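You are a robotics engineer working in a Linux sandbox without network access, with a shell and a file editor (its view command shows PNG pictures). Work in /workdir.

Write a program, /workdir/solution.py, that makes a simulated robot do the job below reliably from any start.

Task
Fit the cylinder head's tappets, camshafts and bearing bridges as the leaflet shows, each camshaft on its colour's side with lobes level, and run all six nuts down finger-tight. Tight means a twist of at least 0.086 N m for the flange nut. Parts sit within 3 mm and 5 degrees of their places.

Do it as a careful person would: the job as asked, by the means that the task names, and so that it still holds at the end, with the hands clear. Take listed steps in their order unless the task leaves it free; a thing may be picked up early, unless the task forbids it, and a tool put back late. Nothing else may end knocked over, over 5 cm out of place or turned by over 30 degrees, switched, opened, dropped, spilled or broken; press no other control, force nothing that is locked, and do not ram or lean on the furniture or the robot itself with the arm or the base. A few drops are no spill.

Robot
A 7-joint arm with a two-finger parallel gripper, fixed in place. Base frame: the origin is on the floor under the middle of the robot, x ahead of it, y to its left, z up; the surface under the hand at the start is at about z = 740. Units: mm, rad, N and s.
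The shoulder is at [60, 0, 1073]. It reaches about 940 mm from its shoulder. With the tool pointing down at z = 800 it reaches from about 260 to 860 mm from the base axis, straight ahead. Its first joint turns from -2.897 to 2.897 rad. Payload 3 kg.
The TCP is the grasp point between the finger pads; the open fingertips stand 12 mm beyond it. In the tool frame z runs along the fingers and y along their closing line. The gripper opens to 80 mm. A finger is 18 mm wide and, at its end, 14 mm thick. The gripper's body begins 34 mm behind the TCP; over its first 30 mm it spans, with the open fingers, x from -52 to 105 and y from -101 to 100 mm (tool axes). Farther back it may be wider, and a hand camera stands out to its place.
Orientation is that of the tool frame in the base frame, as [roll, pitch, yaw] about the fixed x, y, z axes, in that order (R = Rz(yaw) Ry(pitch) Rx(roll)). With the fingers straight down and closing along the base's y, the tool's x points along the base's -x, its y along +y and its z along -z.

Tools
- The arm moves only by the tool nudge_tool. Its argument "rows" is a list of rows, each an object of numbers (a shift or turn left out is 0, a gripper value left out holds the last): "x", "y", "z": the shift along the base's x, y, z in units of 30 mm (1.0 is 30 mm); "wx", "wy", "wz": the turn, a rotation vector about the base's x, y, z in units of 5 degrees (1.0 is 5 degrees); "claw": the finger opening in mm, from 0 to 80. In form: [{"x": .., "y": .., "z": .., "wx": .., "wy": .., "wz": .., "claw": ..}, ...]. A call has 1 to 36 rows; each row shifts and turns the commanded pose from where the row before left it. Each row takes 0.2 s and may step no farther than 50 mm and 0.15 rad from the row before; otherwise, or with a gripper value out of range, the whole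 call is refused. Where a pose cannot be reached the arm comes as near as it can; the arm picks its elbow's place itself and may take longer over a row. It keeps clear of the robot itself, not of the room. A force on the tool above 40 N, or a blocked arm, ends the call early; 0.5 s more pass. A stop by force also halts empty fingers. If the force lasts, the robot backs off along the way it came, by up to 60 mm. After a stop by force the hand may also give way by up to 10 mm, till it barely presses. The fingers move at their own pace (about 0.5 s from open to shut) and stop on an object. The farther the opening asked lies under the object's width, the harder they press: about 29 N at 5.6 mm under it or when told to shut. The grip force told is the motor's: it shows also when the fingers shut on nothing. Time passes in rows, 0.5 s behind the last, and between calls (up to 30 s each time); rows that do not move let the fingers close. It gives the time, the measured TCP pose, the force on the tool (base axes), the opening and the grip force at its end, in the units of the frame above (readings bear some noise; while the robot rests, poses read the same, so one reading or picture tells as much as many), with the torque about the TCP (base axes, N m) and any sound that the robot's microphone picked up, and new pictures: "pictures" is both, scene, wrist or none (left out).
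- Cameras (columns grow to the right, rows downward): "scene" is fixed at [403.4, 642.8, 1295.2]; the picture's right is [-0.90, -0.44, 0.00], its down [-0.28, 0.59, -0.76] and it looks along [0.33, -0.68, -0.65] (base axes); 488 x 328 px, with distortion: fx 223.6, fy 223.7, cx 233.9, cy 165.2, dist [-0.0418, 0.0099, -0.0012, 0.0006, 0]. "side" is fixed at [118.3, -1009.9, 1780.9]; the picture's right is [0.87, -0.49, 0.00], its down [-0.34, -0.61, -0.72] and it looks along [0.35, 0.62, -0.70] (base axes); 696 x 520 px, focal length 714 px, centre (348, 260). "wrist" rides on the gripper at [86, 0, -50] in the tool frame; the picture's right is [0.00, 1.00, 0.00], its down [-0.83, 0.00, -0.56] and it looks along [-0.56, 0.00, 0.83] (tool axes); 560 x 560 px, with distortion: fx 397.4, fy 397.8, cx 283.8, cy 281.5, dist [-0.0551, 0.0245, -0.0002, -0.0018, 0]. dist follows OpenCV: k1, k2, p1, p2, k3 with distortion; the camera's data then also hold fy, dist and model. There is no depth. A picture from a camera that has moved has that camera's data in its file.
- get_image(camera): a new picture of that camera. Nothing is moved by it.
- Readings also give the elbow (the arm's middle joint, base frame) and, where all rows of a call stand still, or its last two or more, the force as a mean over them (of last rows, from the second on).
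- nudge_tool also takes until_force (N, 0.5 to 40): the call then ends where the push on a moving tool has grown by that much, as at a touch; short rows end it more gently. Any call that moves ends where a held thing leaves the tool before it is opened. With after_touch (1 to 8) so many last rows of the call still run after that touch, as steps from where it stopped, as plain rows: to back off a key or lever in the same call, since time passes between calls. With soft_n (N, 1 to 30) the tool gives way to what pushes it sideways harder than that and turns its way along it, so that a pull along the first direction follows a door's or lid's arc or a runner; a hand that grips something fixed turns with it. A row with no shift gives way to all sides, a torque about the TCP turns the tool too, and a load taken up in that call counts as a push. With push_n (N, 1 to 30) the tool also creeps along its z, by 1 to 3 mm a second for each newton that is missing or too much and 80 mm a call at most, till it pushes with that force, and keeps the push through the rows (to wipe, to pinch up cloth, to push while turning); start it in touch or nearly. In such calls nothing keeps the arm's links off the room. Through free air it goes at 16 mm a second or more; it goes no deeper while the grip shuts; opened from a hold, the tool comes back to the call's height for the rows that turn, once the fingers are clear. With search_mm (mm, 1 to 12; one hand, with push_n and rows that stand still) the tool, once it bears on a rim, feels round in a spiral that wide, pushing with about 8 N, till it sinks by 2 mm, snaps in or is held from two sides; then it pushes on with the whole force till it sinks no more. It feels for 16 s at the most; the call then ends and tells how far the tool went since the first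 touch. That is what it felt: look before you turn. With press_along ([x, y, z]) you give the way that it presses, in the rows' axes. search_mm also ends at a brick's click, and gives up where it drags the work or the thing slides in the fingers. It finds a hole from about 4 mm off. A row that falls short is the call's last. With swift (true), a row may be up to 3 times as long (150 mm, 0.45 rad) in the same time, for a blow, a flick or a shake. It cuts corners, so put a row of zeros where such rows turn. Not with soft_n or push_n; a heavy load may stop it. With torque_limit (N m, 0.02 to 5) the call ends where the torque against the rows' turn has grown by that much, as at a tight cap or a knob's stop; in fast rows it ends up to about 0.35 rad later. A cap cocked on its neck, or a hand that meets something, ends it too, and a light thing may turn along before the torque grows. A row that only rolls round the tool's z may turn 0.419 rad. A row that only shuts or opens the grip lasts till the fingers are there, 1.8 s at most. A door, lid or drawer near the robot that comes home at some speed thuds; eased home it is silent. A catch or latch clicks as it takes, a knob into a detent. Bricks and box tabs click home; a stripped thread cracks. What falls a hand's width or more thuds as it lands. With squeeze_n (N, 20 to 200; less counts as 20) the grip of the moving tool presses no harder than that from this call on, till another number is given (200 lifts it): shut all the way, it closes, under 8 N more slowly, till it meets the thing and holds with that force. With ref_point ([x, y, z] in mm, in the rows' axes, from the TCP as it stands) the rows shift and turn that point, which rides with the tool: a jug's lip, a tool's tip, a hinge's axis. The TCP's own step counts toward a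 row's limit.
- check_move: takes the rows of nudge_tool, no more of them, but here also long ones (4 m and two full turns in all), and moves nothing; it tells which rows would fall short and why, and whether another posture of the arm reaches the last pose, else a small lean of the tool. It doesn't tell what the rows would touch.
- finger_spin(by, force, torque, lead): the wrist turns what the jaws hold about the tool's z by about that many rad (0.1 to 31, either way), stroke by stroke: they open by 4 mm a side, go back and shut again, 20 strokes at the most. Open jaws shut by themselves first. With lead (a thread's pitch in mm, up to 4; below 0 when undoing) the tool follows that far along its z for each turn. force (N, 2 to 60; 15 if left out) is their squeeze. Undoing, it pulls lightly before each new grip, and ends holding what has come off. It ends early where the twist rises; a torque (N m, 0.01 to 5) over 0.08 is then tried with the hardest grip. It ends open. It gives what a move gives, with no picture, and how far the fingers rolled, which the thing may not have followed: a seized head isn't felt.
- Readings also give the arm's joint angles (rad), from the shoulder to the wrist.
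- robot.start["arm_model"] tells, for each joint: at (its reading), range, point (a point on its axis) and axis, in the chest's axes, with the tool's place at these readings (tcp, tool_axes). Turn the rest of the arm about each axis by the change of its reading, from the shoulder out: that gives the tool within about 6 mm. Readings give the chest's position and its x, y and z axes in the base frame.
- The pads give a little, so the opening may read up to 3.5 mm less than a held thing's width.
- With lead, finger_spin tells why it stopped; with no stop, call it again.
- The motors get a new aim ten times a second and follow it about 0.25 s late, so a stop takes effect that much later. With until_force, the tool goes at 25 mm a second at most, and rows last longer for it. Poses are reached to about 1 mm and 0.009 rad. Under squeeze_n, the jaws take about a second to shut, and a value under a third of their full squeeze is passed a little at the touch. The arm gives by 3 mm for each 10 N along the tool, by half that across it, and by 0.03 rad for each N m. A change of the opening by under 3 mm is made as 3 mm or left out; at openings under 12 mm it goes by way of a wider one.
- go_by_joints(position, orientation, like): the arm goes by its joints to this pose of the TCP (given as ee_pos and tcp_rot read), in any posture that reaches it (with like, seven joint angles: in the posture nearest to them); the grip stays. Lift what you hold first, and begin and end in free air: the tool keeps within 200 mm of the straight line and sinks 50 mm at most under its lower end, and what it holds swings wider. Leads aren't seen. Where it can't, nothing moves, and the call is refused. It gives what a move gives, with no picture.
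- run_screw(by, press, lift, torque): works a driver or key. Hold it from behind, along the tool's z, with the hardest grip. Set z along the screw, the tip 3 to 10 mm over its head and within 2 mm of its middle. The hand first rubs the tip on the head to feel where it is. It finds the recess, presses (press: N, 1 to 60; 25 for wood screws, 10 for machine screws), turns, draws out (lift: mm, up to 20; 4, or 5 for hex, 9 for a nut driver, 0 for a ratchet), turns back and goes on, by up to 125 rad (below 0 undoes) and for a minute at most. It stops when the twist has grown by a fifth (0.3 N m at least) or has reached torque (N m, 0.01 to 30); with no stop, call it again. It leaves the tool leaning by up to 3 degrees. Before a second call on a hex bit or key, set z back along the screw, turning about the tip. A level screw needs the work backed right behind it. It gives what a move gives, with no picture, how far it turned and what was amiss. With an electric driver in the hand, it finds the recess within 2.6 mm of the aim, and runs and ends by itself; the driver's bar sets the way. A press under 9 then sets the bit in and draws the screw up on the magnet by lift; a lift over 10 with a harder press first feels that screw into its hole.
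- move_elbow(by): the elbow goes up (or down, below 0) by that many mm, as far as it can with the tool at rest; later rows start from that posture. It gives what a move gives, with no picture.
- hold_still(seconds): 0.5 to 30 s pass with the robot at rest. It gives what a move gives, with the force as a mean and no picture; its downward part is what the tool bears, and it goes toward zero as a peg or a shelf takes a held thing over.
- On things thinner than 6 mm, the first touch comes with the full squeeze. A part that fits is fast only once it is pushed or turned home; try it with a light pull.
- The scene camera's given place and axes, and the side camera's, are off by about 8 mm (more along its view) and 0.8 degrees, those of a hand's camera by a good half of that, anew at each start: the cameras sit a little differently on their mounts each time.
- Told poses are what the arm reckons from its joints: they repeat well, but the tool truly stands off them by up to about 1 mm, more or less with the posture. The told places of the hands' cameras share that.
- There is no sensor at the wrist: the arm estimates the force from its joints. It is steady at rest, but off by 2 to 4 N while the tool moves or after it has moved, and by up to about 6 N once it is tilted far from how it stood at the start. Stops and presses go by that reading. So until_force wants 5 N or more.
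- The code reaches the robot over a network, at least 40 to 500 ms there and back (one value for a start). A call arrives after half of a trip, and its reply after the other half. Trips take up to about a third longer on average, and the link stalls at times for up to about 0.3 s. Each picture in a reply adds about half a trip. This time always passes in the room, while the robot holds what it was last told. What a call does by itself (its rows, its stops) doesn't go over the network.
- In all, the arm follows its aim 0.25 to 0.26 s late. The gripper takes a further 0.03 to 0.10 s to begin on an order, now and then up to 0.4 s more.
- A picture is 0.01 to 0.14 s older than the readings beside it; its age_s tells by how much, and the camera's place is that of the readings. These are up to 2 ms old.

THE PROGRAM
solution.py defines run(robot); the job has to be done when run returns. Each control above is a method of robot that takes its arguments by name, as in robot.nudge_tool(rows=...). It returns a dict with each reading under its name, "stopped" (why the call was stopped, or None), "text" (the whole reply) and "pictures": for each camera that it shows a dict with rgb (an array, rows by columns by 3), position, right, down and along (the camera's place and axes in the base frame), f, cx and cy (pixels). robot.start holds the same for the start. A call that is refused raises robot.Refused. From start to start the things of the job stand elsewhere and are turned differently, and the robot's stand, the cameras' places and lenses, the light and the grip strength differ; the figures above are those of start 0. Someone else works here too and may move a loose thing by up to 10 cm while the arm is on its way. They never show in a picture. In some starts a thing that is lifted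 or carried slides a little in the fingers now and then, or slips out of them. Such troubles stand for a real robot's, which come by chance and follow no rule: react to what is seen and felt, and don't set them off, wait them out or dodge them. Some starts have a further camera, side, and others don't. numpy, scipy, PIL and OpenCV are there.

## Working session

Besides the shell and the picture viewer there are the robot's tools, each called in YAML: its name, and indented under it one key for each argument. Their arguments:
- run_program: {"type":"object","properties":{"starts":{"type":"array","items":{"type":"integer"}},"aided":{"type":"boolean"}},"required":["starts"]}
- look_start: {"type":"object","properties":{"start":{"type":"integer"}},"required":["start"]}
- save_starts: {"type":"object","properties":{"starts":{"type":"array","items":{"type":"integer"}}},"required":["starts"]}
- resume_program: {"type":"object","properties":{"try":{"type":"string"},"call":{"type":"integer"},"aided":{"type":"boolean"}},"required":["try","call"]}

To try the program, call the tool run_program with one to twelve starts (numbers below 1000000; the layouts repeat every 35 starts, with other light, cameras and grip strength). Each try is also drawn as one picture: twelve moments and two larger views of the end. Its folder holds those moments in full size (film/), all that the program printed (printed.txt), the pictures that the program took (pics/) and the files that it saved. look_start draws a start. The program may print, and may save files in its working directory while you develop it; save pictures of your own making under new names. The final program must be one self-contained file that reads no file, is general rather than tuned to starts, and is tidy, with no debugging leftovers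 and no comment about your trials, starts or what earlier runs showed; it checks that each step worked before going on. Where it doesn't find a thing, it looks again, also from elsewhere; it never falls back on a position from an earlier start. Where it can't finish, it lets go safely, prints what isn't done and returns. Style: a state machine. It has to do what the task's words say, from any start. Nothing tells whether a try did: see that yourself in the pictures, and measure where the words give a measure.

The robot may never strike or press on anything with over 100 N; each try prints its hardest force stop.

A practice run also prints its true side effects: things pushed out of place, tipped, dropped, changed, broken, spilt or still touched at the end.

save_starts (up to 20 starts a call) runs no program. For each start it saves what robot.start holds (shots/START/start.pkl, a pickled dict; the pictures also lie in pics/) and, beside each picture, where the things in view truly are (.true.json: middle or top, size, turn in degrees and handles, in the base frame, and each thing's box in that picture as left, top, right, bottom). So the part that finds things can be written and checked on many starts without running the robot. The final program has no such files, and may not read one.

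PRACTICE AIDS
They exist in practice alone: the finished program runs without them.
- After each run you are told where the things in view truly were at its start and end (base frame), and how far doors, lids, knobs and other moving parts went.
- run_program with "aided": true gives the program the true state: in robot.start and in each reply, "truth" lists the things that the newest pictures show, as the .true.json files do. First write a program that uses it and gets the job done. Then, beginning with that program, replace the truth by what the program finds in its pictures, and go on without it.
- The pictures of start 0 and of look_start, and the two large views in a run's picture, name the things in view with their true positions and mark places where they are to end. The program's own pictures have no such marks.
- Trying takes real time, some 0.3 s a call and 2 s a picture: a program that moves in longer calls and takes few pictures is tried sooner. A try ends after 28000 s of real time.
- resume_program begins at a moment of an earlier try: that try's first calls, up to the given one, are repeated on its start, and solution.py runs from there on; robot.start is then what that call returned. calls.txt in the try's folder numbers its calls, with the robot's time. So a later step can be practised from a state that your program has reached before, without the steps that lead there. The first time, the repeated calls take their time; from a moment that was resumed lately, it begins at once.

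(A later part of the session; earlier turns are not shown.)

```bash
cd /workdir && cat src/d_arm.py src/e_kinds.py
```

```text
# ---------------------------------------------------------------- the arm and the room round it

DOWN = turn(np.pi * Y)


def hand(yaw, pitch=0.0, roll=0.0):
    """The tool pointing down with its camera looking towards yaw. A positive pitch lifts the camera's side."""
    return turn(yaw * Z) @ turn(np.array([roll, pitch, 0])) @ DOWN


def attitude(pose):
    """Yaw, pitch and roll of a tool pose, as `hand` takes them."""
    upright = pose @ DOWN
    quaternion = Rotation.from_matrix(upright[:3, :3]).as_quat()
    yaw = 2 * np.arctan2(quaternion[2], quaternion[3])
    roll, pitch, _ = turn_of(turn(-yaw * Z) @ upright)
    return wrap(yaw), pitch, roll


WRIST_JOINT = skin([Prism(ring(70, corners=12), -60, 0)], 12)


@cache
def hand_points(opening):
    fingers, body, wrist = hand_shape(opening)
    return np.r_[skin(fingers, 4), skin(body, 8), skin(wrist, 12)]


class Terrain:
    """How high things stand at each place on the bench."""

    CELL = 2.0

    def __init__(self, bodies):
        """`bodies` are the corners of convex bodies."""
        spread = np.concatenate(bodies)[:, :2]
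        self.origin = spread.min(0) - 30
        self.heights = np.full(((np.ptp(spread, axis=0) + 60) / self.CELL).astype(int), TABLE, np.float32)
        self.grown = {0: self.heights}
        layers = []
        for corners in bodies:
            levels = np.linspace(corners[:, 2].mean(), corners[:, 2].max(), 6)
            layers += [(top, corners[corners[:, 2] >= bottom]) for bottom, top in zip([0, *levels[1:-1]], levels[1:])]
        for top, corners in sorted(layers, key=lambda layer: layer[0]):
            outline = cv2.convexHull(np.ascontiguousarray(self.cells(corners)[:, ::-1]))
            cv2.fillConvexPoly(self.heights, outline, float(top))

    def cells(self, points):
        cells = np.rint((points[..., :2] - self.origin) / self.CELL).astype(np.int32)
        return np.clip(cells, 0, np.array(self.heights.shape, np.int32) - 1)

    def height(self, points, berth=0):
        if berth not in self.grown:
            disc = cv2.getStructuringElement(cv2.MORPH_ELLIPSE, (2 * int(berth / self.CELL) + 1,) * 2)
            self.grown[berth] = cv2.dilate(self.heights, disc)
        cells = self.cells(points)
        return self.grown[berth][cells[..., 0], cells[..., 1]]

    def headroom(self, points, berth):
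        """How far points could sink before they come onto something that is within `berth` sideways."""
        return (points[:, 2] - self.height(points, berth)).min()

    def in_sight(self, point, eye):
        line = point + np.linspace(0, 1, 150)[1:, None] * (eye - point)
        return self.headroom(line[norm(line - point, axis=1) > 22], 2) > 0


class Arm:
    """Moves the tool between poses and keeps the pose last asked for."""

    LONGEST, SHORTEST = 714, 222

    def __init__(self, robot):
        self.robot, self.reply = robot, robot.start
        self.shoulder = (np.array(robot.start['chest position'])
                         + np.array(robot.start['arm_model']['point'][0]) @ np.array(robot.start['chest axes']))
        self.aim = self.measured()

    def measured(self):
        rotation = Rotation.from_euler('xyz', self.reply['tcp_rot'])
        return shift(*self.reply['ee_pos']) @ turn(rotation.as_rotvec())

    @property
    def opening(self):
        return self.reply['gripper_width']

    def twist(self, pose):
        """How far the last joint is from the middle of its range at a pose."""
        return wrap(attitude(pose)[0] - heading(at(pose) - self.shoulder) - 45 * DEG)

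    def wrist(self, pose):
        """Where the forearm ends at a pose."""
        axis = pose[:3, 2]
        behind = at(pose) - 207 * axis
        return behind + 88 * unit(np.cross(axis, np.cross(self.shoulder - behind, axis)))

    def stretch(self, pose):
        return norm(self.wrist(pose) - self.shoulder)

    def bulk(self, pose, points):
        """The tool's `points` at a pose, with those of the wrist joint."""
        return np.r_[carried(pose, points), self.wrist(pose) + WRIST_JOINT]

    def strain(self, pose):
        """0 at an easy pose, growing towards the arm's limits, and infinite beyond them."""
        stretch, twist = self.stretch(pose), abs(self.twist(pose))
        if not self.SHORTEST < stretch < self.LONGEST or twist > 148 * DEG:
            return np.inf
        return (max(0, stretch - self.LONGEST + 25) / 25 + max(0, self.SHORTEST + 60 - stretch) / 60
                + max(0, twist / DEG - 120) / 28)

    @staticmethod
    def rows(start, poses, stride, swing):
        rows = []
        for pose in poses:
            way, rotation = at(pose) - at(start), turn_of(pose @ inv(start))
            count = int(max(norm(way) / stride, norm(rotation) / swing)) + 1
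            steps = np.r_[way / 30, rotation / (5 * DEG)] / count
            rows += [dict(zip(('x', 'y', 'z', 'wx', 'wy', 'wz'), map(float, steps))) for _ in range(count)]
            start = pose
        return rows

    def reaches(self, poses):
        """Asks the robot whether it can go through these poses."""
        poses = poses[::-(1 + len(poses) // 30)][::-1]
        return not self.robot.check_move(rows=self.rows(self.aim, poses, 4000, 1.5)).get('would fall short')

    def follow(self, poses, stride=45, claw=None, **options):
        """Goes through poses by rows of at most `stride`. Returns whether it came to the last one."""
        rows = self.rows(self.aim, poses, stride, 0.145)
        if claw is not None:
            rows[0]['claw'] = float(claw)
        self.aim = poses[-1]
        for first in range(0, len(rows), 36):
            self.reply = self.robot.nudge_tool(rows=rows[first:first + 36], **options)
            if self.reply['stopped']:
                break
        there = self.measured()
        if self.reply['stopped'] or not alike(there, self.aim, 6, 0.04):
            self.aim = there
            return False
        return True

    def feel(self, goal, force, stride, enough):
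        """Goes straight to a pose, or till it touches something. Returns how far short of the pose it stays.

        A touch farther off than `enough` is tried again, as the arm's estimate of the force may err.
        """
        short = norm(at(goal) - at(self.aim))
        for _ in range(3):
            if self.follow([goal], stride, until_force=force):
                return 0.0
            before, short = short, norm(at(goal) - at(self.aim))
            if short < enough or before - short < 1.5:
                break
        return short

    def rise(self, height, stride=30, **options):
        return self.follow([shift(z=height) @ self.aim], stride, **options)

    def grip(self, opening):
        self.reply = self.robot.nudge_tool(rows=[{'claw': float(opening)}])
        return self.opening

    def press(self, force, **options):
        self.reply = self.robot.nudge_tool(rows=[{'z': 0.0}] * 5, push_n=force, press_along=[0, 0, -1], **options)
        self.aim = self.measured()

    def spin(self, **options):
        self.reply = self.robot.finger_spin(**options)
        self.aim = self.measured()

    def route(self, goal, terrain, points):
        """A way to a goal on which `points` (in the tool's frame) keep clear of the terrain, or None."""
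        def spread(pose):
            out = at(pose) - self.shoulder
            return np.array([norm(out[:2]), heading(out), at(pose)[2], self.twist(pose), *attitude(pose)[1:]])

        def gathered(radius, bearing, z, twist, pitch, roll):
            position = self.shoulder + radius * np.array([np.cos(bearing), np.sin(bearing), 0])
            return shift(*position[:2], z) @ hand(twist + bearing + 45 * DEG, pitch, roll)

        first, last = spread(self.aim), spread(goal)
        change = np.abs(last - first)
        length = norm(at(goal) - at(self.aim)) + 120 * (change[1] + change[3:].sum())
        shares = np.linspace(0, 1, 3 + int(length / 10))[:, None]
        ways = []
        for inward in (0, 70, 150):
            way = first + shares * (last - first)
            way[:, 0] -= inward * np.sin(np.pi * shares[:, 0])
            berths = np.where(np.minimum(shares, 1 - shares)[:, 0] * length < 15, 4, 14)
            way[:, 2] += [max(0, 12 - terrain.headroom(self.bulk(gathered(*stop), points), berth))
                          for stop, berth in zip(way, berths)]
            slopes = 1.2 * length * np.abs(shares - shares.T)
            way[:, 2] = (ndimage.maximum_filter1d(way[:, 2], 3) - slopes).max(1)
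            poses = [gathered(*stop) for stop in way]
            if all(self.SHORTEST - 15 < self.stretch(pose) < self.LONGEST + 4 for pose in poses):
                ways.append((way[:, 2].max() + inward, inward, poses))
                if way[:, 2].max() < max(first[2], last[2]) + 60:
                    break
        return self.thinned(min(ways)[2] + [goal]) if ways else None

    def thinned(self, poses):
        """Leaves out the poses that lie on the straight way between their neighbours."""
        track = np.array([np.r_[at(pose), 100 * pose[:3, 0], 100 * pose[:3, 2]] for pose in [self.aim] + poses])
        kept, start = [], 0
        for end in range(2, len(track)):
            chord, between = track[end] - track[start], track[start + 1:end] - track[start]
            aside = between - np.clip(between @ chord / (chord @ chord + 1e-9), 0, 1)[:, None] * chord
            if norm(aside, axis=1).max() > 3:
                start = end - 1
                kept.append(poses[start - 1])
        return kept + poses[-1:]


# ---------------------------------------------------------------- how each kind of part is handled

@dataclass(eq=False)
class Grasp:
    """The tool's pose in a part's frame, and its use: to fit the part, to set it aside, to drag it or to push it."""
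    tool: np.ndarray
    cost: float
    use: str = 'fit'
    rest: np.ndarray = None    # the pose over the bench in which it puts the part down, if that isn't as laid out
    tilt: float = 0.0          # how many degrees from upright the part then comes to lie
    slack: float = 0.0         # how much wider or narrower than usual the part may be between the fingers


@dataclass(eq=False)
class Kind:
    shape: Shape
    rest: float          # height of its origin over the bench as it is laid out
    face: float          # height over its origin of the plane in which it is sought
    width: float         # between the fingers
    play: float          # how much wider the fingers open to take it
    turns: np.ndarray    # yaws that map it onto itself
    yaws: np.ndarray     # yaws at which it is sought
    step: float          # cell size at which it is sought
    score: float         # the least match that counts
    sure: float          # the least share of its edges that a close picture has to show
    peek: float          # height over the grasp from which it is measured
    entry: float         # height over its seat at which it begins to engage
    drop: float          # height over its seat from which it may be let go
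    lodged: float        # height over its seat under which it has surely gone in
    push: float          # the force with which it is put in
    slew: float          # how far its yaw may be off when it has been seen from afar
    sway: tuple          # how far it tends to shift and turn in the fingers, in the tool's axes
    rattle: tuple        # how far it can shift and turn in its seat
    grasps: list
    rescues: list        # further grasps, for a part that has fallen
    stances: list        # how it may lie when it has fallen; for a long part, how each of two marks on it may
    marks: np.ndarray = None    # where these marks are
    rolls: tuple = (0,)         # by how many degrees a long part may have rolled about them

    @property
    def name(self):
        return self.shape.name

    def to_take(self, grasp):
        return 0 if grasp.use == 'push' else self.width + self.play + grasp.slack

    def to_leave(self, grasp):
        return 0 if grasp.use == 'push' else self.width + 6 + grasp.slack

    def through(self, first, second):
        """The poses of a long part whose marks are at two points."""
        way, middle = unit(second - first), (first + second) / 2
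        level = flat(*middle, heading(way) - heading(self.marks[1] - self.marks[0])) @ shift(*-self.marks.mean(0))
        sloped = turn(np.arcsin(way[2]) * unit(np.cross(way, Z)), middle) @ level
        return [turn(roll * DEG * way, middle) @ sloped for roll in self.rolls]


def lean_cost(degrees):
    return abs(degrees) / 12 + (degrees / 25) ** 2


def tipped(height, degrees):
    return shift(z=height) @ turn(degrees * DEG * Y)


def turning_grasps(shape, lying, upside_down, back, ahead, slack):
    """Grasps on a round part that lies on its side or upside down.

    Those that lean far enough put it down a quarter turn nearer to upright, leaning the other way. The others
    only move it. The TCP stays `back` from the part's middle, and is `ahead` of it towards the top of a lying part.
    """
    def lowest(tool):
        return carried(tool, hand_points(40))[:, 2].min() - 1.5

    def hold(stance, yaw, pitch, x=0):
        tool = shift(x, 0, stance[2, 3]) @ hand(yaw * DEG, pitch * DEG) @ shift(z=-back)
        return inv(stance) @ shift(z=max(0, -lowest(tool))) @ tool

    grasps = []
    for stance, tilt, x in ((lying, 90, ahead), (upside_down, 180, 0)):
        for yaw, pitch, after in ((0, 46, -31), (0, 50, -27), (180, -28, 49), (180, -32, 45)):
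            tool, leaning = hold(stance, yaw, pitch, x), hand(yaw * DEG, after * DEG)
            pose = leaning @ inv(tool)
            floor = min(lowest(leaning), carried(pose, shape.corners)[:, 2].min())
            grasps.append(Grasp(tool, (tilt - 90) / 8, 'aside', shift(*-at(pose)[:2], -floor) @ pose, tilt - 90, slack))
        for yaw, pitch in product(range(0, 360, 30) if stance is lying else [0], (0, 15, -15, 30, -30, 44)):
            cost = tilt / 8 + (yaw % 180 > 0) + (yaw % 90 > 0)
            grasps.append(Grasp(hold(stance, yaw, pitch), cost, 'aside', stance, tilt, slack))
    return grasps


def tappet_kind(colour):
    shape, radius = TAPPETS[colour], BUCKET[colour]
    grasps = [Grasp(shift(z=13) @ hand(0, pitch * DEG), lean_cost(pitch))
              for pitch in (0, 10, -10, 19, -19, 27, -27, 35, -35, 45)]
    crest = [2 * radius]
    side = {'dark': lattice([0], (-5, -2, 2, 5), crest), 'grey': lattice((-9, -5, 5, 9), (-5, 0, 5), crest),
            'light': lattice((-6, 6), (-5, 0, 5), crest)}
    stances = [Stance(shape, tipped(13, 0), range(1), {colour: dots(3.5, 26)}),
               Stance(shape, tipped(13, 180), range(1), {'grey': dots(radius - 5, 26), 'light': dots(6, 26)})]
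    stances += [Stance(shape, tipped(radius, tilt), range(0, 180, 15), side) for tilt in (90, -90)]
    return Kind(shape, rest=13, face=13, width=2 * radius, play=12, turns=np.arange(0, 360, 15) * DEG,
                yaws=np.zeros(1), step=1.5, score=1.05, sure=0.4, peek=45, entry=18, drop=9, lodged=13, push=8, slew=0,
                sway=(2, 0.3, 1.5, 0.01, 0.05, 0), rattle=(0.5, 0.5, 3, 0.02, 0.02, 0), grasps=grasps, stances=stances,
                rescues=turning_grasps(shape, tipped(radius, 90), tipped(13, 180), back=7, ahead=0, slack=5))


def camshaft_kind(colour):
    def hold(roll, back):
        return shift(-48.6) @ turn(-roll * DEG * X) @ shift(z=back) @ hand(np.pi)

    grasps = [Grasp(hold(roll, 2), lean_cost(roll)) for roll in (0, 6, -6, 12, -12, 18, -18)]
    rescues = []
    for roll in range(-70, 245, 7):    # the long way round where the short one would stand it on a lobe's nose
        after = roll - np.clip(roll, -24, 24)
        rest = tipped(20.5, 3.8) @ turn(after * DEG * X)
        rescues.append(Grasp(hold(roll, 4), 1 + abs(after) / 3, 'aside', rest, abs(after)))
    spots = {colour: lattice((-5, 0, 5), (-4, 4), [20]), 'grey': lattice((-4, 4), (-13, 13), [20])}
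    return Kind(CAMSHAFTS[colour], rest=41.7, face=2, width=22, play=16, turns=np.zeros(1),
                yaws=np.arange(0, 360, 4) * DEG, step=2, score=0.55, sure=0.35, peek=75, entry=16, drop=0, lodged=2.5,
                push=10, slew=0.02, sway=(2, 0.3, 1.5, 0.15, 0.05, 0.01), rattle=(2, 0.5, 1.5, 0.08, 0.01, 0.003),
                grasps=grasps, rescues=rescues, stances=[Stance(BAND, shift(z=11), range(0, 180, 30), spots)],
                marks=lattice((-50, 50), [0], [0]), rolls=tuple(range(0, 360, 30)))


def bridge_kind():
    grasps = [Grasp(shift(0, y, 7) @ hand(np.pi / 2, pitch * DEG), lean_cost(pitch) + abs(y) / 15,
                    'fit' if abs(y) < 35 else 'drag')
              for y in (0, -15, 15, -30, -50, -62, -72) for pitch in (0, 12, -12, 22, -22, 32, -32, 44)]
    grasps += [Grasp(shift(0, -100, 6) @ hand(yaw, pitch * DEG), lean_cost(pitch) + 6, 'push')
               for yaw in (0, np.pi) for pitch in (0, -22, -30)]
    top = lattice((-5, 5), (8, 13), [22])
    return Kind(BRIDGE, rest=11, face=11, width=18, play=14, turns=np.array([0, np.pi]),
                yaws=np.arange(0, 180, 3) * DEG, step=2, score=1.1, sure=0.45, peek=50, entry=31.5, drop=0, lodged=12,
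                push=8, slew=0.03, sway=(2, 0.3, 1.5, 0.005, 0.006, 0.01), rattle=(0.7, 0.7, 2, 0.01, 0.01, 0.005),
                grasps=grasps, rescues=[], marks=lattice([0], STUDS, [11]),
                stances=[Stance(EYE, shift(z=22), range(0, 360, 24), {'grey': top, 'light': top})])


def nut_kind():
    grasps = [Grasp(shift(z=8.5) @ hand(skew * DEG, pitch * DEG) @ shift(z=-0.06 * abs(pitch)),
                    lean_cost(pitch) + abs(skew) / 15, 'aside' if pitch or skew else 'fit')
              for skew in (0, 10, -10, 20, -20, 30) for pitch in (0, 12, -12, 22, -22, 31, -31, 44)]
    lying, spots = tipped(7.4, 99) @ turn(30 * DEG * Z), {'dark': dots(5, 7), 'light': dots(15, 3)}
    stances = [Stance(NUT, tipped(6, 0), range(0, 60, 20), spots), Stance(NUT, tipped(6, 180), range(0, 60, 30), spots),
               Stance(NUT, lying, range(0, 360, 20), spots)]
    return Kind(NUT, rest=6, face=4, width=13, play=12, turns=np.arange(0, 360, 60) * DEG,
                yaws=np.arange(0, 60, 12) * DEG, step=1.2, score=1.0, sure=0.35, peek=40, entry=9.5, drop=5, lodged=8.8,
                push=6, slew=0.3, sway=(1, 0.3, 1, 0.005, 0.03, 0.01), rattle=(0.5, 0.5, 3, 0, 0, 0.3), grasps=grasps,
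                stances=stances, rescues=turning_grasps(NUT, lying, tipped(6, 180), back=0, ahead=5.5, slack=3))


TAPPET_KINDS = {colour: tappet_kind(colour) for colour in SIDES}
CAMSHAFT_KINDS = {colour: camshaft_kind(colour) for colour in SIDES}
BRIDGE_KIND, NUT_KIND = bridge_kind(), nut_kind()
KINDS = [*CAMSHAFT_KINDS.values(), BRIDGE_KIND, *TAPPET_KINDS.values(), NUT_KIND]


@dataclass(eq=False)
class Seat:
    """Where a part belongs, in the head's frame, and in which step of the leaflet."""
    step: int
    kind: Kind
    pose: np.ndarray
    filled: bool = False
    failures: int = 0


@dataclass(eq=False)
class Part:
    """A loose part where it was last seen."""
    kind: Kind
    pose: np.ndarray
    score: float = 0.0       # how well it matched when it was sought
    quality: float = 0.0     # the share of its edges that were then found
    misses: float = 0
    measured: bool = False   # whether it has been seen from close by
    fallen: bool = False     # whether it may lie in any way
    seat: Seat = None        # the seat that it is partly in


def leaflet_seats():
    seats = [Seat(step, TAPPET_KINDS[colour], shift(x, SIDES[colour], -5))
             for step, colour in ((2, 'blue'), (3, 'red')) for x in BORES]
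    seats += [Seat(4, CAMSHAFT_KINDS[colour], shift(0, y, WALL_TOP)) for colour, y in SIDES.items()]
    seats += [Seat(5, BRIDGE_KIND, shift(x, 0, WALL_TOP + 11)) for x in WALLS]
    return seats + [Seat(6, NUT_KIND, shift(x, y, WALL_TOP + 28)) for x in (0, -100, 100) for y in STUDS]


@dataclass(eq=False)
class Move:
    """A part's way from where it lies to its seat, or to a better place on the bench if there is no seat."""
    cost: float
    part: Part
    grasp: Grasp
    pick: np.ndarray     # the tool's pose at the grasp
    place: np.ndarray    # the tool's pose at the end
    seat: Seat = None
    held: np.ndarray = field(init=False)    # the part's pose in the tool's frame
    goal: np.ndarray = field(init=False)    # the part's pose at the end
    bias: np.ndarray = field(init=False)    # from where the tool is to where it is told to be

    def __post_init__(self):
        self.held = inv(self.grasp.tool)
        self.goal = self.place @ self.held
```

```bash
cd /workdir && cat src/f_bench.py
```

```text
# ---------------------------------------------------------------- what is known of the bench, and planning on it

class Bench:
    """The head, the parts and the other things as they were last seen."""

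    FRONT = -175    # how far in front of the head's middle parts may be put

    def __init__(self, arm, head):
        self.arm, self.head = arm, head
        self.seats = leaflet_seats()
        self.loose, self.others, self.racks = [], [], {}
        self.shunned = []    # tool poses at which something has gone wrong

    @property
    def level(self):
        return at(self.head)[2] - 100

    def wanted(self, kind):
        return sum(seat.kind is kind and not seat.filled for seat in self.seats)

    def next_seats(self):
        """The empty seats of the first step of the leaflet that isn't done."""
        empty = [seat for seat in self.seats if not seat.filled]
        return [seat for seat in empty if seat.step == empty[0].step]

    def candidates(self, kind):
        parts = [part for part in self.loose if part.kind is kind and part.misses < 4]
        return sorted(parts, key=lambda part: 0.1 * part.misses - part.score)[:self.wanted(kind)]

    def lacks(self, kind):
        return len(self.candidates(kind)) < self.wanted(kind)

    def fitted(self, but=None):
        """The head with what is in it, as (shape, pose) pairs."""
        return [(HEAD, self.head)] + [(seat.kind.shape, self.head @ seat.pose)
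                                      for seat in self.seats if seat.filled and seat is not but]

    def terrain(self, but=None, near=None):
        placed = self.fitted() + [(part.kind.shape, part.pose) for part in self.loose if part is not but]
        if near is not None:
            placed = placed[:1] + [(shape, pose) for shape, pose in placed[1:] if norm(at(pose) - near) < shape.radius + 280]
        racks = [body for pose in self.racks.values() for body in corners_of(RACK, pose)]
        return Terrain(self.others + racks + [body for shape, pose in placed for body in corners_of(shape.solids, pose)])

    def update(self, views, centre, half):
        """Replaces what was known of the loose parts in a square by what the pictures show there."""
        blinds = [carried(self.head, HEAD_BULK)]
        found, gone = [], []
        fixed = Terrain([body for body in self.others if body[:, 2].max() > self.level + 60] + blinds)
        for kind in (kind for kind in KINDS if self.wanted(kind)):
            plan = Plan(views, (*centre[:2], self.level + kind.rest + kind.face), half, kind.step, blinds)
            gone += [part for part in self.loose if part.kind is kind and not part.fallen
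                     and plan.covers(at(part.pose), kind.shape.radius / 2)]
            for score, pose in plan.seek(kind.shape, shift(z=self.level + kind.rest), kind.yaws, self.wanted(kind) + 4):
                if score > kind.score and fixed.height(at(pose)) < self.level + 5:
                    found.append(Part(kind, pose, score))
        self.loose = [part for part in self.loose if part not in gone]
        for part in sorted(found, key=lambda part: -part.score - part.kind.shape.radius / 60):
            if not any(overlap(part, other) for other in self.loose):
                part.misses = sum(old.misses for old in gone if norm(at(old.pose) - at(part.pose)) < 6)
                self.loose.append(part)
        self.refine(views, [part for part in self.loose if part in found])

    def refine(self, views, parts):
        for part in parts:
            kind = part.kind
            part.pose[2, 3] = self.level + kind.rest
            part.pose = fit(kind.shape, part.pose, views, (3, 3, 0, 0, 0, kind.slew), (4, 3, 2, 2), self.fitted())[0]

    def places(self, kind, centre, half, step):
        """The points in a square on which a fallen part, or a mark of a long one, may rest."""
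        grid = np.mgrid[-half:half:step, -half:half:step, 0:1].reshape(3, -1).T + centre
        x, y, _ = carried(inv(self.head), grid).T
        terrain = self.terrain()
        grid = grid[(np.abs(x) < 600) & (np.abs(y) < 320) & (Terrain(self.others + [grid]).height(grid) < self.level + 60)]
        if kind.marks is None:
            layers = [(grid, terrain.height(grid, berth)) for berth in (0, 8)]
        else:
            low, high = terrain.height(grid) - 5, terrain.height(grid, 100) + 20
            layers = [(grid[(low < z) & (z < high)], z) for z in np.arange(TABLE, TABLE + 190, 7)]
        places = np.unique(np.concatenate([np.c_[cells[:, :2], z + 0 * cells[:, 2]] for cells, z in layers]), axis=0)
        for part in self.loose:
            if part.kind.marks is None:
                places = places[norm(places - at(part.pose), axis=1) > part.kind.shape.radius]
        return places

    def strays(self, kind, views, centre, half, fine=False):
        """Seeks a part that isn't where it is thought to be, and may lie in any way. Returns the likeliest few."""
        step = kind.step * (0.6 if fine and kind.marks is None else 1)
        covers = self.fitted()
        found = sorted(sweep(kind.stances, self.places(kind, centre, half, 1.4 * step), views, step, covers), key=lambda f: -f[0])
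        if kind.marks is not None:
            found = paired(kind, found)
        found += [(1, shift(z=height) @ self.head @ seat.pose) for seat in self.seats for height in (0, 7)
                  if seat.kind is kind and not seat.filled and norm((at(self.head @ seat.pose) - centre)[:2]) < half]
        parts = []
        for score, pose in found:
            freedom = (2, 2, 2, 0.1, 0.1, 0.1) if kind.marks is None else (3, 3, 3, 0.2, 0.03, 0.03)
            pose, quality = fit(kind.shape, pose, views, freedom, (6, 4, 3, 2, 2), covers)
            parts.append(Part(kind, pose, 2 * quality + score, quality, fallen=True))
        known = [part.pose for part in self.loose if part.kind is kind]
        known += [pose for shape, pose in covers if shape is kind.shape]
        distinct = []
        for part in sorted(parts, key=lambda part: -part.score):
            if all(norm(at(part.pose) - at(pose)) > 12 for pose in known):
                known.append(part.pose)
                distinct.append(part)
        return distinct[:4]

    def adopt(self, part):
        """Takes note of a part that has been measured: either it has gone home in a seat, or it is loose."""
        kind = part.kind
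        for seat in self.seats:
            off = inv(self.head @ seat.pose) @ part.pose
            if seat.kind is kind and not seat.filled and norm(at(off)[:2]) < 3 and off[2, 2] > np.cos(10 * DEG):
                part.seat = seat
                seat.filled = kind is not NUT_KIND and is_home(off)
        if not (part.seat and part.seat.filled):
            self.loose.append(part)

    def effort(self, tool, terrain, opening):
        """What speaks against a tool pose: the arm's strain and the nearness of things. Infinite if it won't do."""
        strain = self.arm.strain(tool)
        if strain == np.inf:
            return strain
        points = self.arm.bulk(tool, hand_points(opening))
        fines = ((0, np.inf), (2, 4), (4, 2), (6, 1), (10, 0.4))
        strain += 3 * sum(alike(tool, other, 25, 12 * DEG) for other in self.shunned)
        return strain + next((fine for berth, fine in fines if terrain.headroom(points, berth) < 0.5), 0)

    def holds(self, kind, pose, grasp, terrain, opening):
        """The (effort, tool pose) pairs of a grasp on a part, one for each of its like poses that will do."""
        tools = [pose @ turn(angle * Z) @ grasp.tool for angle in kind.turns]
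        level = min(abs(tool[2, 1]) for tool in tools) + 0.15
        holds = [(self.effort(tool, terrain, opening), tool) for tool in tools
                 if tool[2, 2] < -np.cos(56 * DEG) and abs(tool[2, 1]) < level]
        return [hold for hold in holds if hold[0] < np.inf]

    def easiest(self, holds, near):
        twist = self.arm.twist(near)
        return min(((effort + 0.2 * abs(self.arm.twist(tool) - twist), tool) for effort, tool in holds),
                   key=lambda hold: hold[0], default=(np.inf, None))

    def pick(self, part, grasp, terrain):
        effort, tool = self.easiest(self.holds(part.kind, part.pose, grasp, terrain, part.kind.to_take(grasp)), self.arm.aim)
        if part.fallen and tool is not None:
            effort += 0.3 * lean_cost(np.arccos(min(1, -tool[2, 2])) / DEG)
        return effort + grasp.cost + 0.5 * (part.misses + (not part.measured)), tool

    def direct_move(self, parts, seats):
        """The easiest move that brings one of the parts straight to one of the seats, or None."""
        round_head = self.terrain(near=at(self.head))

        @cache
        def placings(seat, grasp):
            raised = shift(z=seat.kind.drop) @ self.head @ seat.pose
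            return self.holds(seat.kind, raised, grasp, round_head, seat.kind.to_leave(grasp))

        best, least = None, np.inf
        for part in parts:
            terrain = self.terrain(but=part, near=at(part.pose))
            for grasp in part.kind.grasps:
                if grasp.use != 'fit' or grasp.cost >= least:
                    continue
                cost, pick = self.pick(part, grasp, terrain)
                for order, seat in enumerate(seats):
                    if seat.kind is part.kind and part.seat in (None, seat) and cost < least:
                        effort, place = self.easiest(placings(seat, grasp), pick)
                        total = cost + 0.5 * effort + 0.3 * order
                        if total < least:
                            best, least = Move(total, part, grasp, pick, shift(z=-seat.kind.drop) @ place, seat), total
        return best

    def easy_at(self, kind, pose, terrain, tilt=0):
        """Whether a part at a pose can well be taken upright or, if it is tilted, be turned nearer to upright."""
        grasps = [grasp for grasp in kind.grasps + kind.rescues if grasp.tilt <= max(0, tilt - 30)] if tilt else kind.grasps[:1]
        return any(effort < 1.5 for grasp in grasps for effort, _ in self.holds(kind, pose, grasp, terrain, kind.to_take(grasp)))

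    def clear(self, body, terrain, berth):
        """Whether a part's points are over a free stretch of the bench."""
        return terrain.height(body, berth).max() < TABLE + 1 and carried(inv(self.head), body)[:, 1].min() > self.FRONT - 45

    def set_aside(self, part, grasp, pick, terrain):
        """The tool's pose that puts a part down at the nearest clear and easy place, or None."""
        kind = part.kind
        rest = shift(z=kind.rest) if grasp.rest is None else grasp.rest
        spots = carried(self.head, lattice(range(-385, 386, 35), range(self.FRONT + 35, 106, 35), [-100]))
        for spot in spots[np.argsort(norm(spots - at(part.pose), axis=1))]:
            poses = [flat(*spot, yaw * DEG) @ rest for yaw in range(0, 360, 30)]
            for pose in sorted(poses, key=lambda pose: abs(self.arm.twist(pose @ grasp.tool) - self.arm.twist(pick))):
                if (self.clear(carried(pose, kind.shape.skin), terrain, 30 if part.fallen else 14)
                        and self.effort(pose @ grasp.tool, terrain, kind.to_leave(grasp)) < 1.5
                        and self.easy_at(kind, pose, terrain, grasp.tilt)):
                    return pose @ grasp.tool
        return None

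    def slid(self, part, grasp, pick, terrain):
        """The tool's pose that drags or pushes a part along the bench till it can be taken by its middle, or None."""
        kind = part.kind
        outwards = unit((at(pick) - at(part.pose)) * [1, 1, 0])
        body = carried(part.pose, kind.shape.skin)
        ways = [(180, 0)] if grasp.use == 'push' else [
            (slant, veer) for veer in (0, 0.35, -0.35, 0.7, -0.7) for slant in (0, 25, -25, 50, -50, 80, -80, 110, -110)]
        for slant, veer in ways:
            way = carried(turn(slant * DEG * Z), outwards)
            for length in range(10, 170, 10):
                step = shift(*way * length) @ turn(veer * length * DEG * Z, at(pick))
                if (terrain.height(carried(step, body)).max() > TABLE + 1
                        or at(inv(self.head) @ step @ part.pose)[1] < self.FRONT
                        or self.effort(step @ pick, terrain, kind.to_leave(grasp)) == np.inf):
                    break
                if self.easy_at(kind, step @ part.pose, terrain):
                    return step @ pick
        return None

    def move_aside(self, part):
        """The easiest move that brings a part to where it can be taken upright, or nearer to that; else None."""
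        kind, terrain = part.kind, self.terrain(but=part)
        if not part.fallen and (kind in CAMSHAFT_KINDS.values() or self.easy_at(kind, part.pose, terrain)):
            return None
        grasps = kind.rescues if kind in CAMSHAFT_KINDS.values() else kind.grasps + kind.rescues * part.fallen
        picks = sorted(((*self.pick(part, grasp, terrain), grasp) for grasp in grasps), key=lambda pick: pick[0])
        for cost, pick, grasp in picks[:12]:
            if cost < np.inf:
                place = (self.slid if grasp.use in ('drag', 'push') else self.set_aside)(part, grasp, pick, terrain)
                if place is not None:
                    return Move(cost + 5, part, grasp, pick, place)
        return None

    def rescue(self):
        """A move that brings a bridge out from where the sprockets are going to overhang it, or None."""
        shafts = [(seat.kind.shape, self.head @ seat.pose) for seat in self.seats if seat.kind in CAMSHAFT_KINDS.values()]
        later = Terrain([body for shape, pose in self.fitted() + shafts for body in corners_of(shape.solids, pose)])
        for part in self.candidates(BRIDGE_KIND):
            if all(self.pick(part, grasp, later)[0] > 6 for grasp in BRIDGE_KIND.grasps if grasp.use == 'fit'):
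                if move := self.move_aside(part):
                    return move
        return None

    def move_for(self, parts, seats):
        moves = [self.direct_move(parts, seats)]
        if moves[0] is None or moves[0].cost > 7:
            moves += [self.move_aside(part) for part in parts if part.seat is None]
        return min(filter(None, moves), key=lambda move: move.cost, default=None)

    def best_move(self, seats):
        """The easiest move that fills one of the seats, or else prepares for that; None if there is none."""
        parts = [part for kind in dict.fromkeys(seat.kind for seat in seats) for part in self.candidates(kind)]
        return (self.move_for([part for part in parts if part.fallen], seats)
                or (self.rescue() if seats[0].kind in CAMSHAFT_KINDS.values() else None)
                or self.move_for([part for part in parts if not part.fallen], seats))

    def viewpoints(self, target, distance, pitches, twist, lowest, aside):
        """Tool poses from which the hand camera sees a target, best first: near the given twist and first pitch."""
        terrain, options = self.terrain(), []
        for yaw in np.arange(0, 360, 15) * DEG:
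            for (order, pitch), farther in product(enumerate(pitches), (0, 70, 140) if distance < 250 else (0,)):
                camera = hand(yaw, pitch * DEG) @ MOUNT
                eye = target + aside * camera[:3, 0] - (distance + farther) * unit(camera[:3, 2] - 0.07 * camera[:3, 1])
                tool = shift(*(eye - at(camera))) @ hand(yaw, pitch * DEG)
                points = self.arm.bulk(tool, hand_points(80))
                if terrain.headroom(points, 14) > 15 and points[:, 2].min() > lowest:
                    cost = (self.arm.strain(tool) + 0.5 * order + 0.8 * abs(self.arm.twist(tool) - twist)
                            + farther / 200 + 3 * (not terrain.in_sight(target, eye)))
                    options.append((cost, len(options), tool))
        return [tool for cost, _, tool in sorted(options) if cost < np.inf]


def overlap(part, other):
    """Whether two parts would take the same place."""
    def within(a, b):
        below = carried(inv(b.pose), (at(a.pose) - 100 * Z)[None])
        return b.kind.shape.hides(below, carried(inv(b.pose), at(a.pose) + 200 * Z), 5)[0]

    return within(part, other) or within(other, part)




def paired(kind, marks):
    """The (score, pose) pairs of a long part that go with the best pairs among the (score, pose) pairs of its marks."""
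    span, pairs = norm(kind.marks[1] - kind.marks[0]), []
    for (one, first), (other, second) in product(marks, marks):
        way = at(second) - at(first)
        along = unit(way * [1, 1, 0])
        if abs(norm(way) - span) < 9 and min(abs(along @ first[:3, 1]), abs(along @ second[:3, 1])) > 0.9:
            pairs.append(((one + other) / 2, at(first), at(second)))
    best = []
    for score, *ends in sorted(pairs, key=lambda pair: -pair[0]):
        if len(best) < 12 and all(norm(np.subtract(ends, others)) > 15 for _, *others in best):
            best.append((score, *ends))
    return [(score, pose) for score, *ends in best for pose in kind.through(*ends)]


def is_home(off):
    """Whether a part that is off its seat by a pose counts as being in it."""
    return norm(at(off)) < 2.4 and off[2, 2] > np.cos(3.5 * DEG)
```

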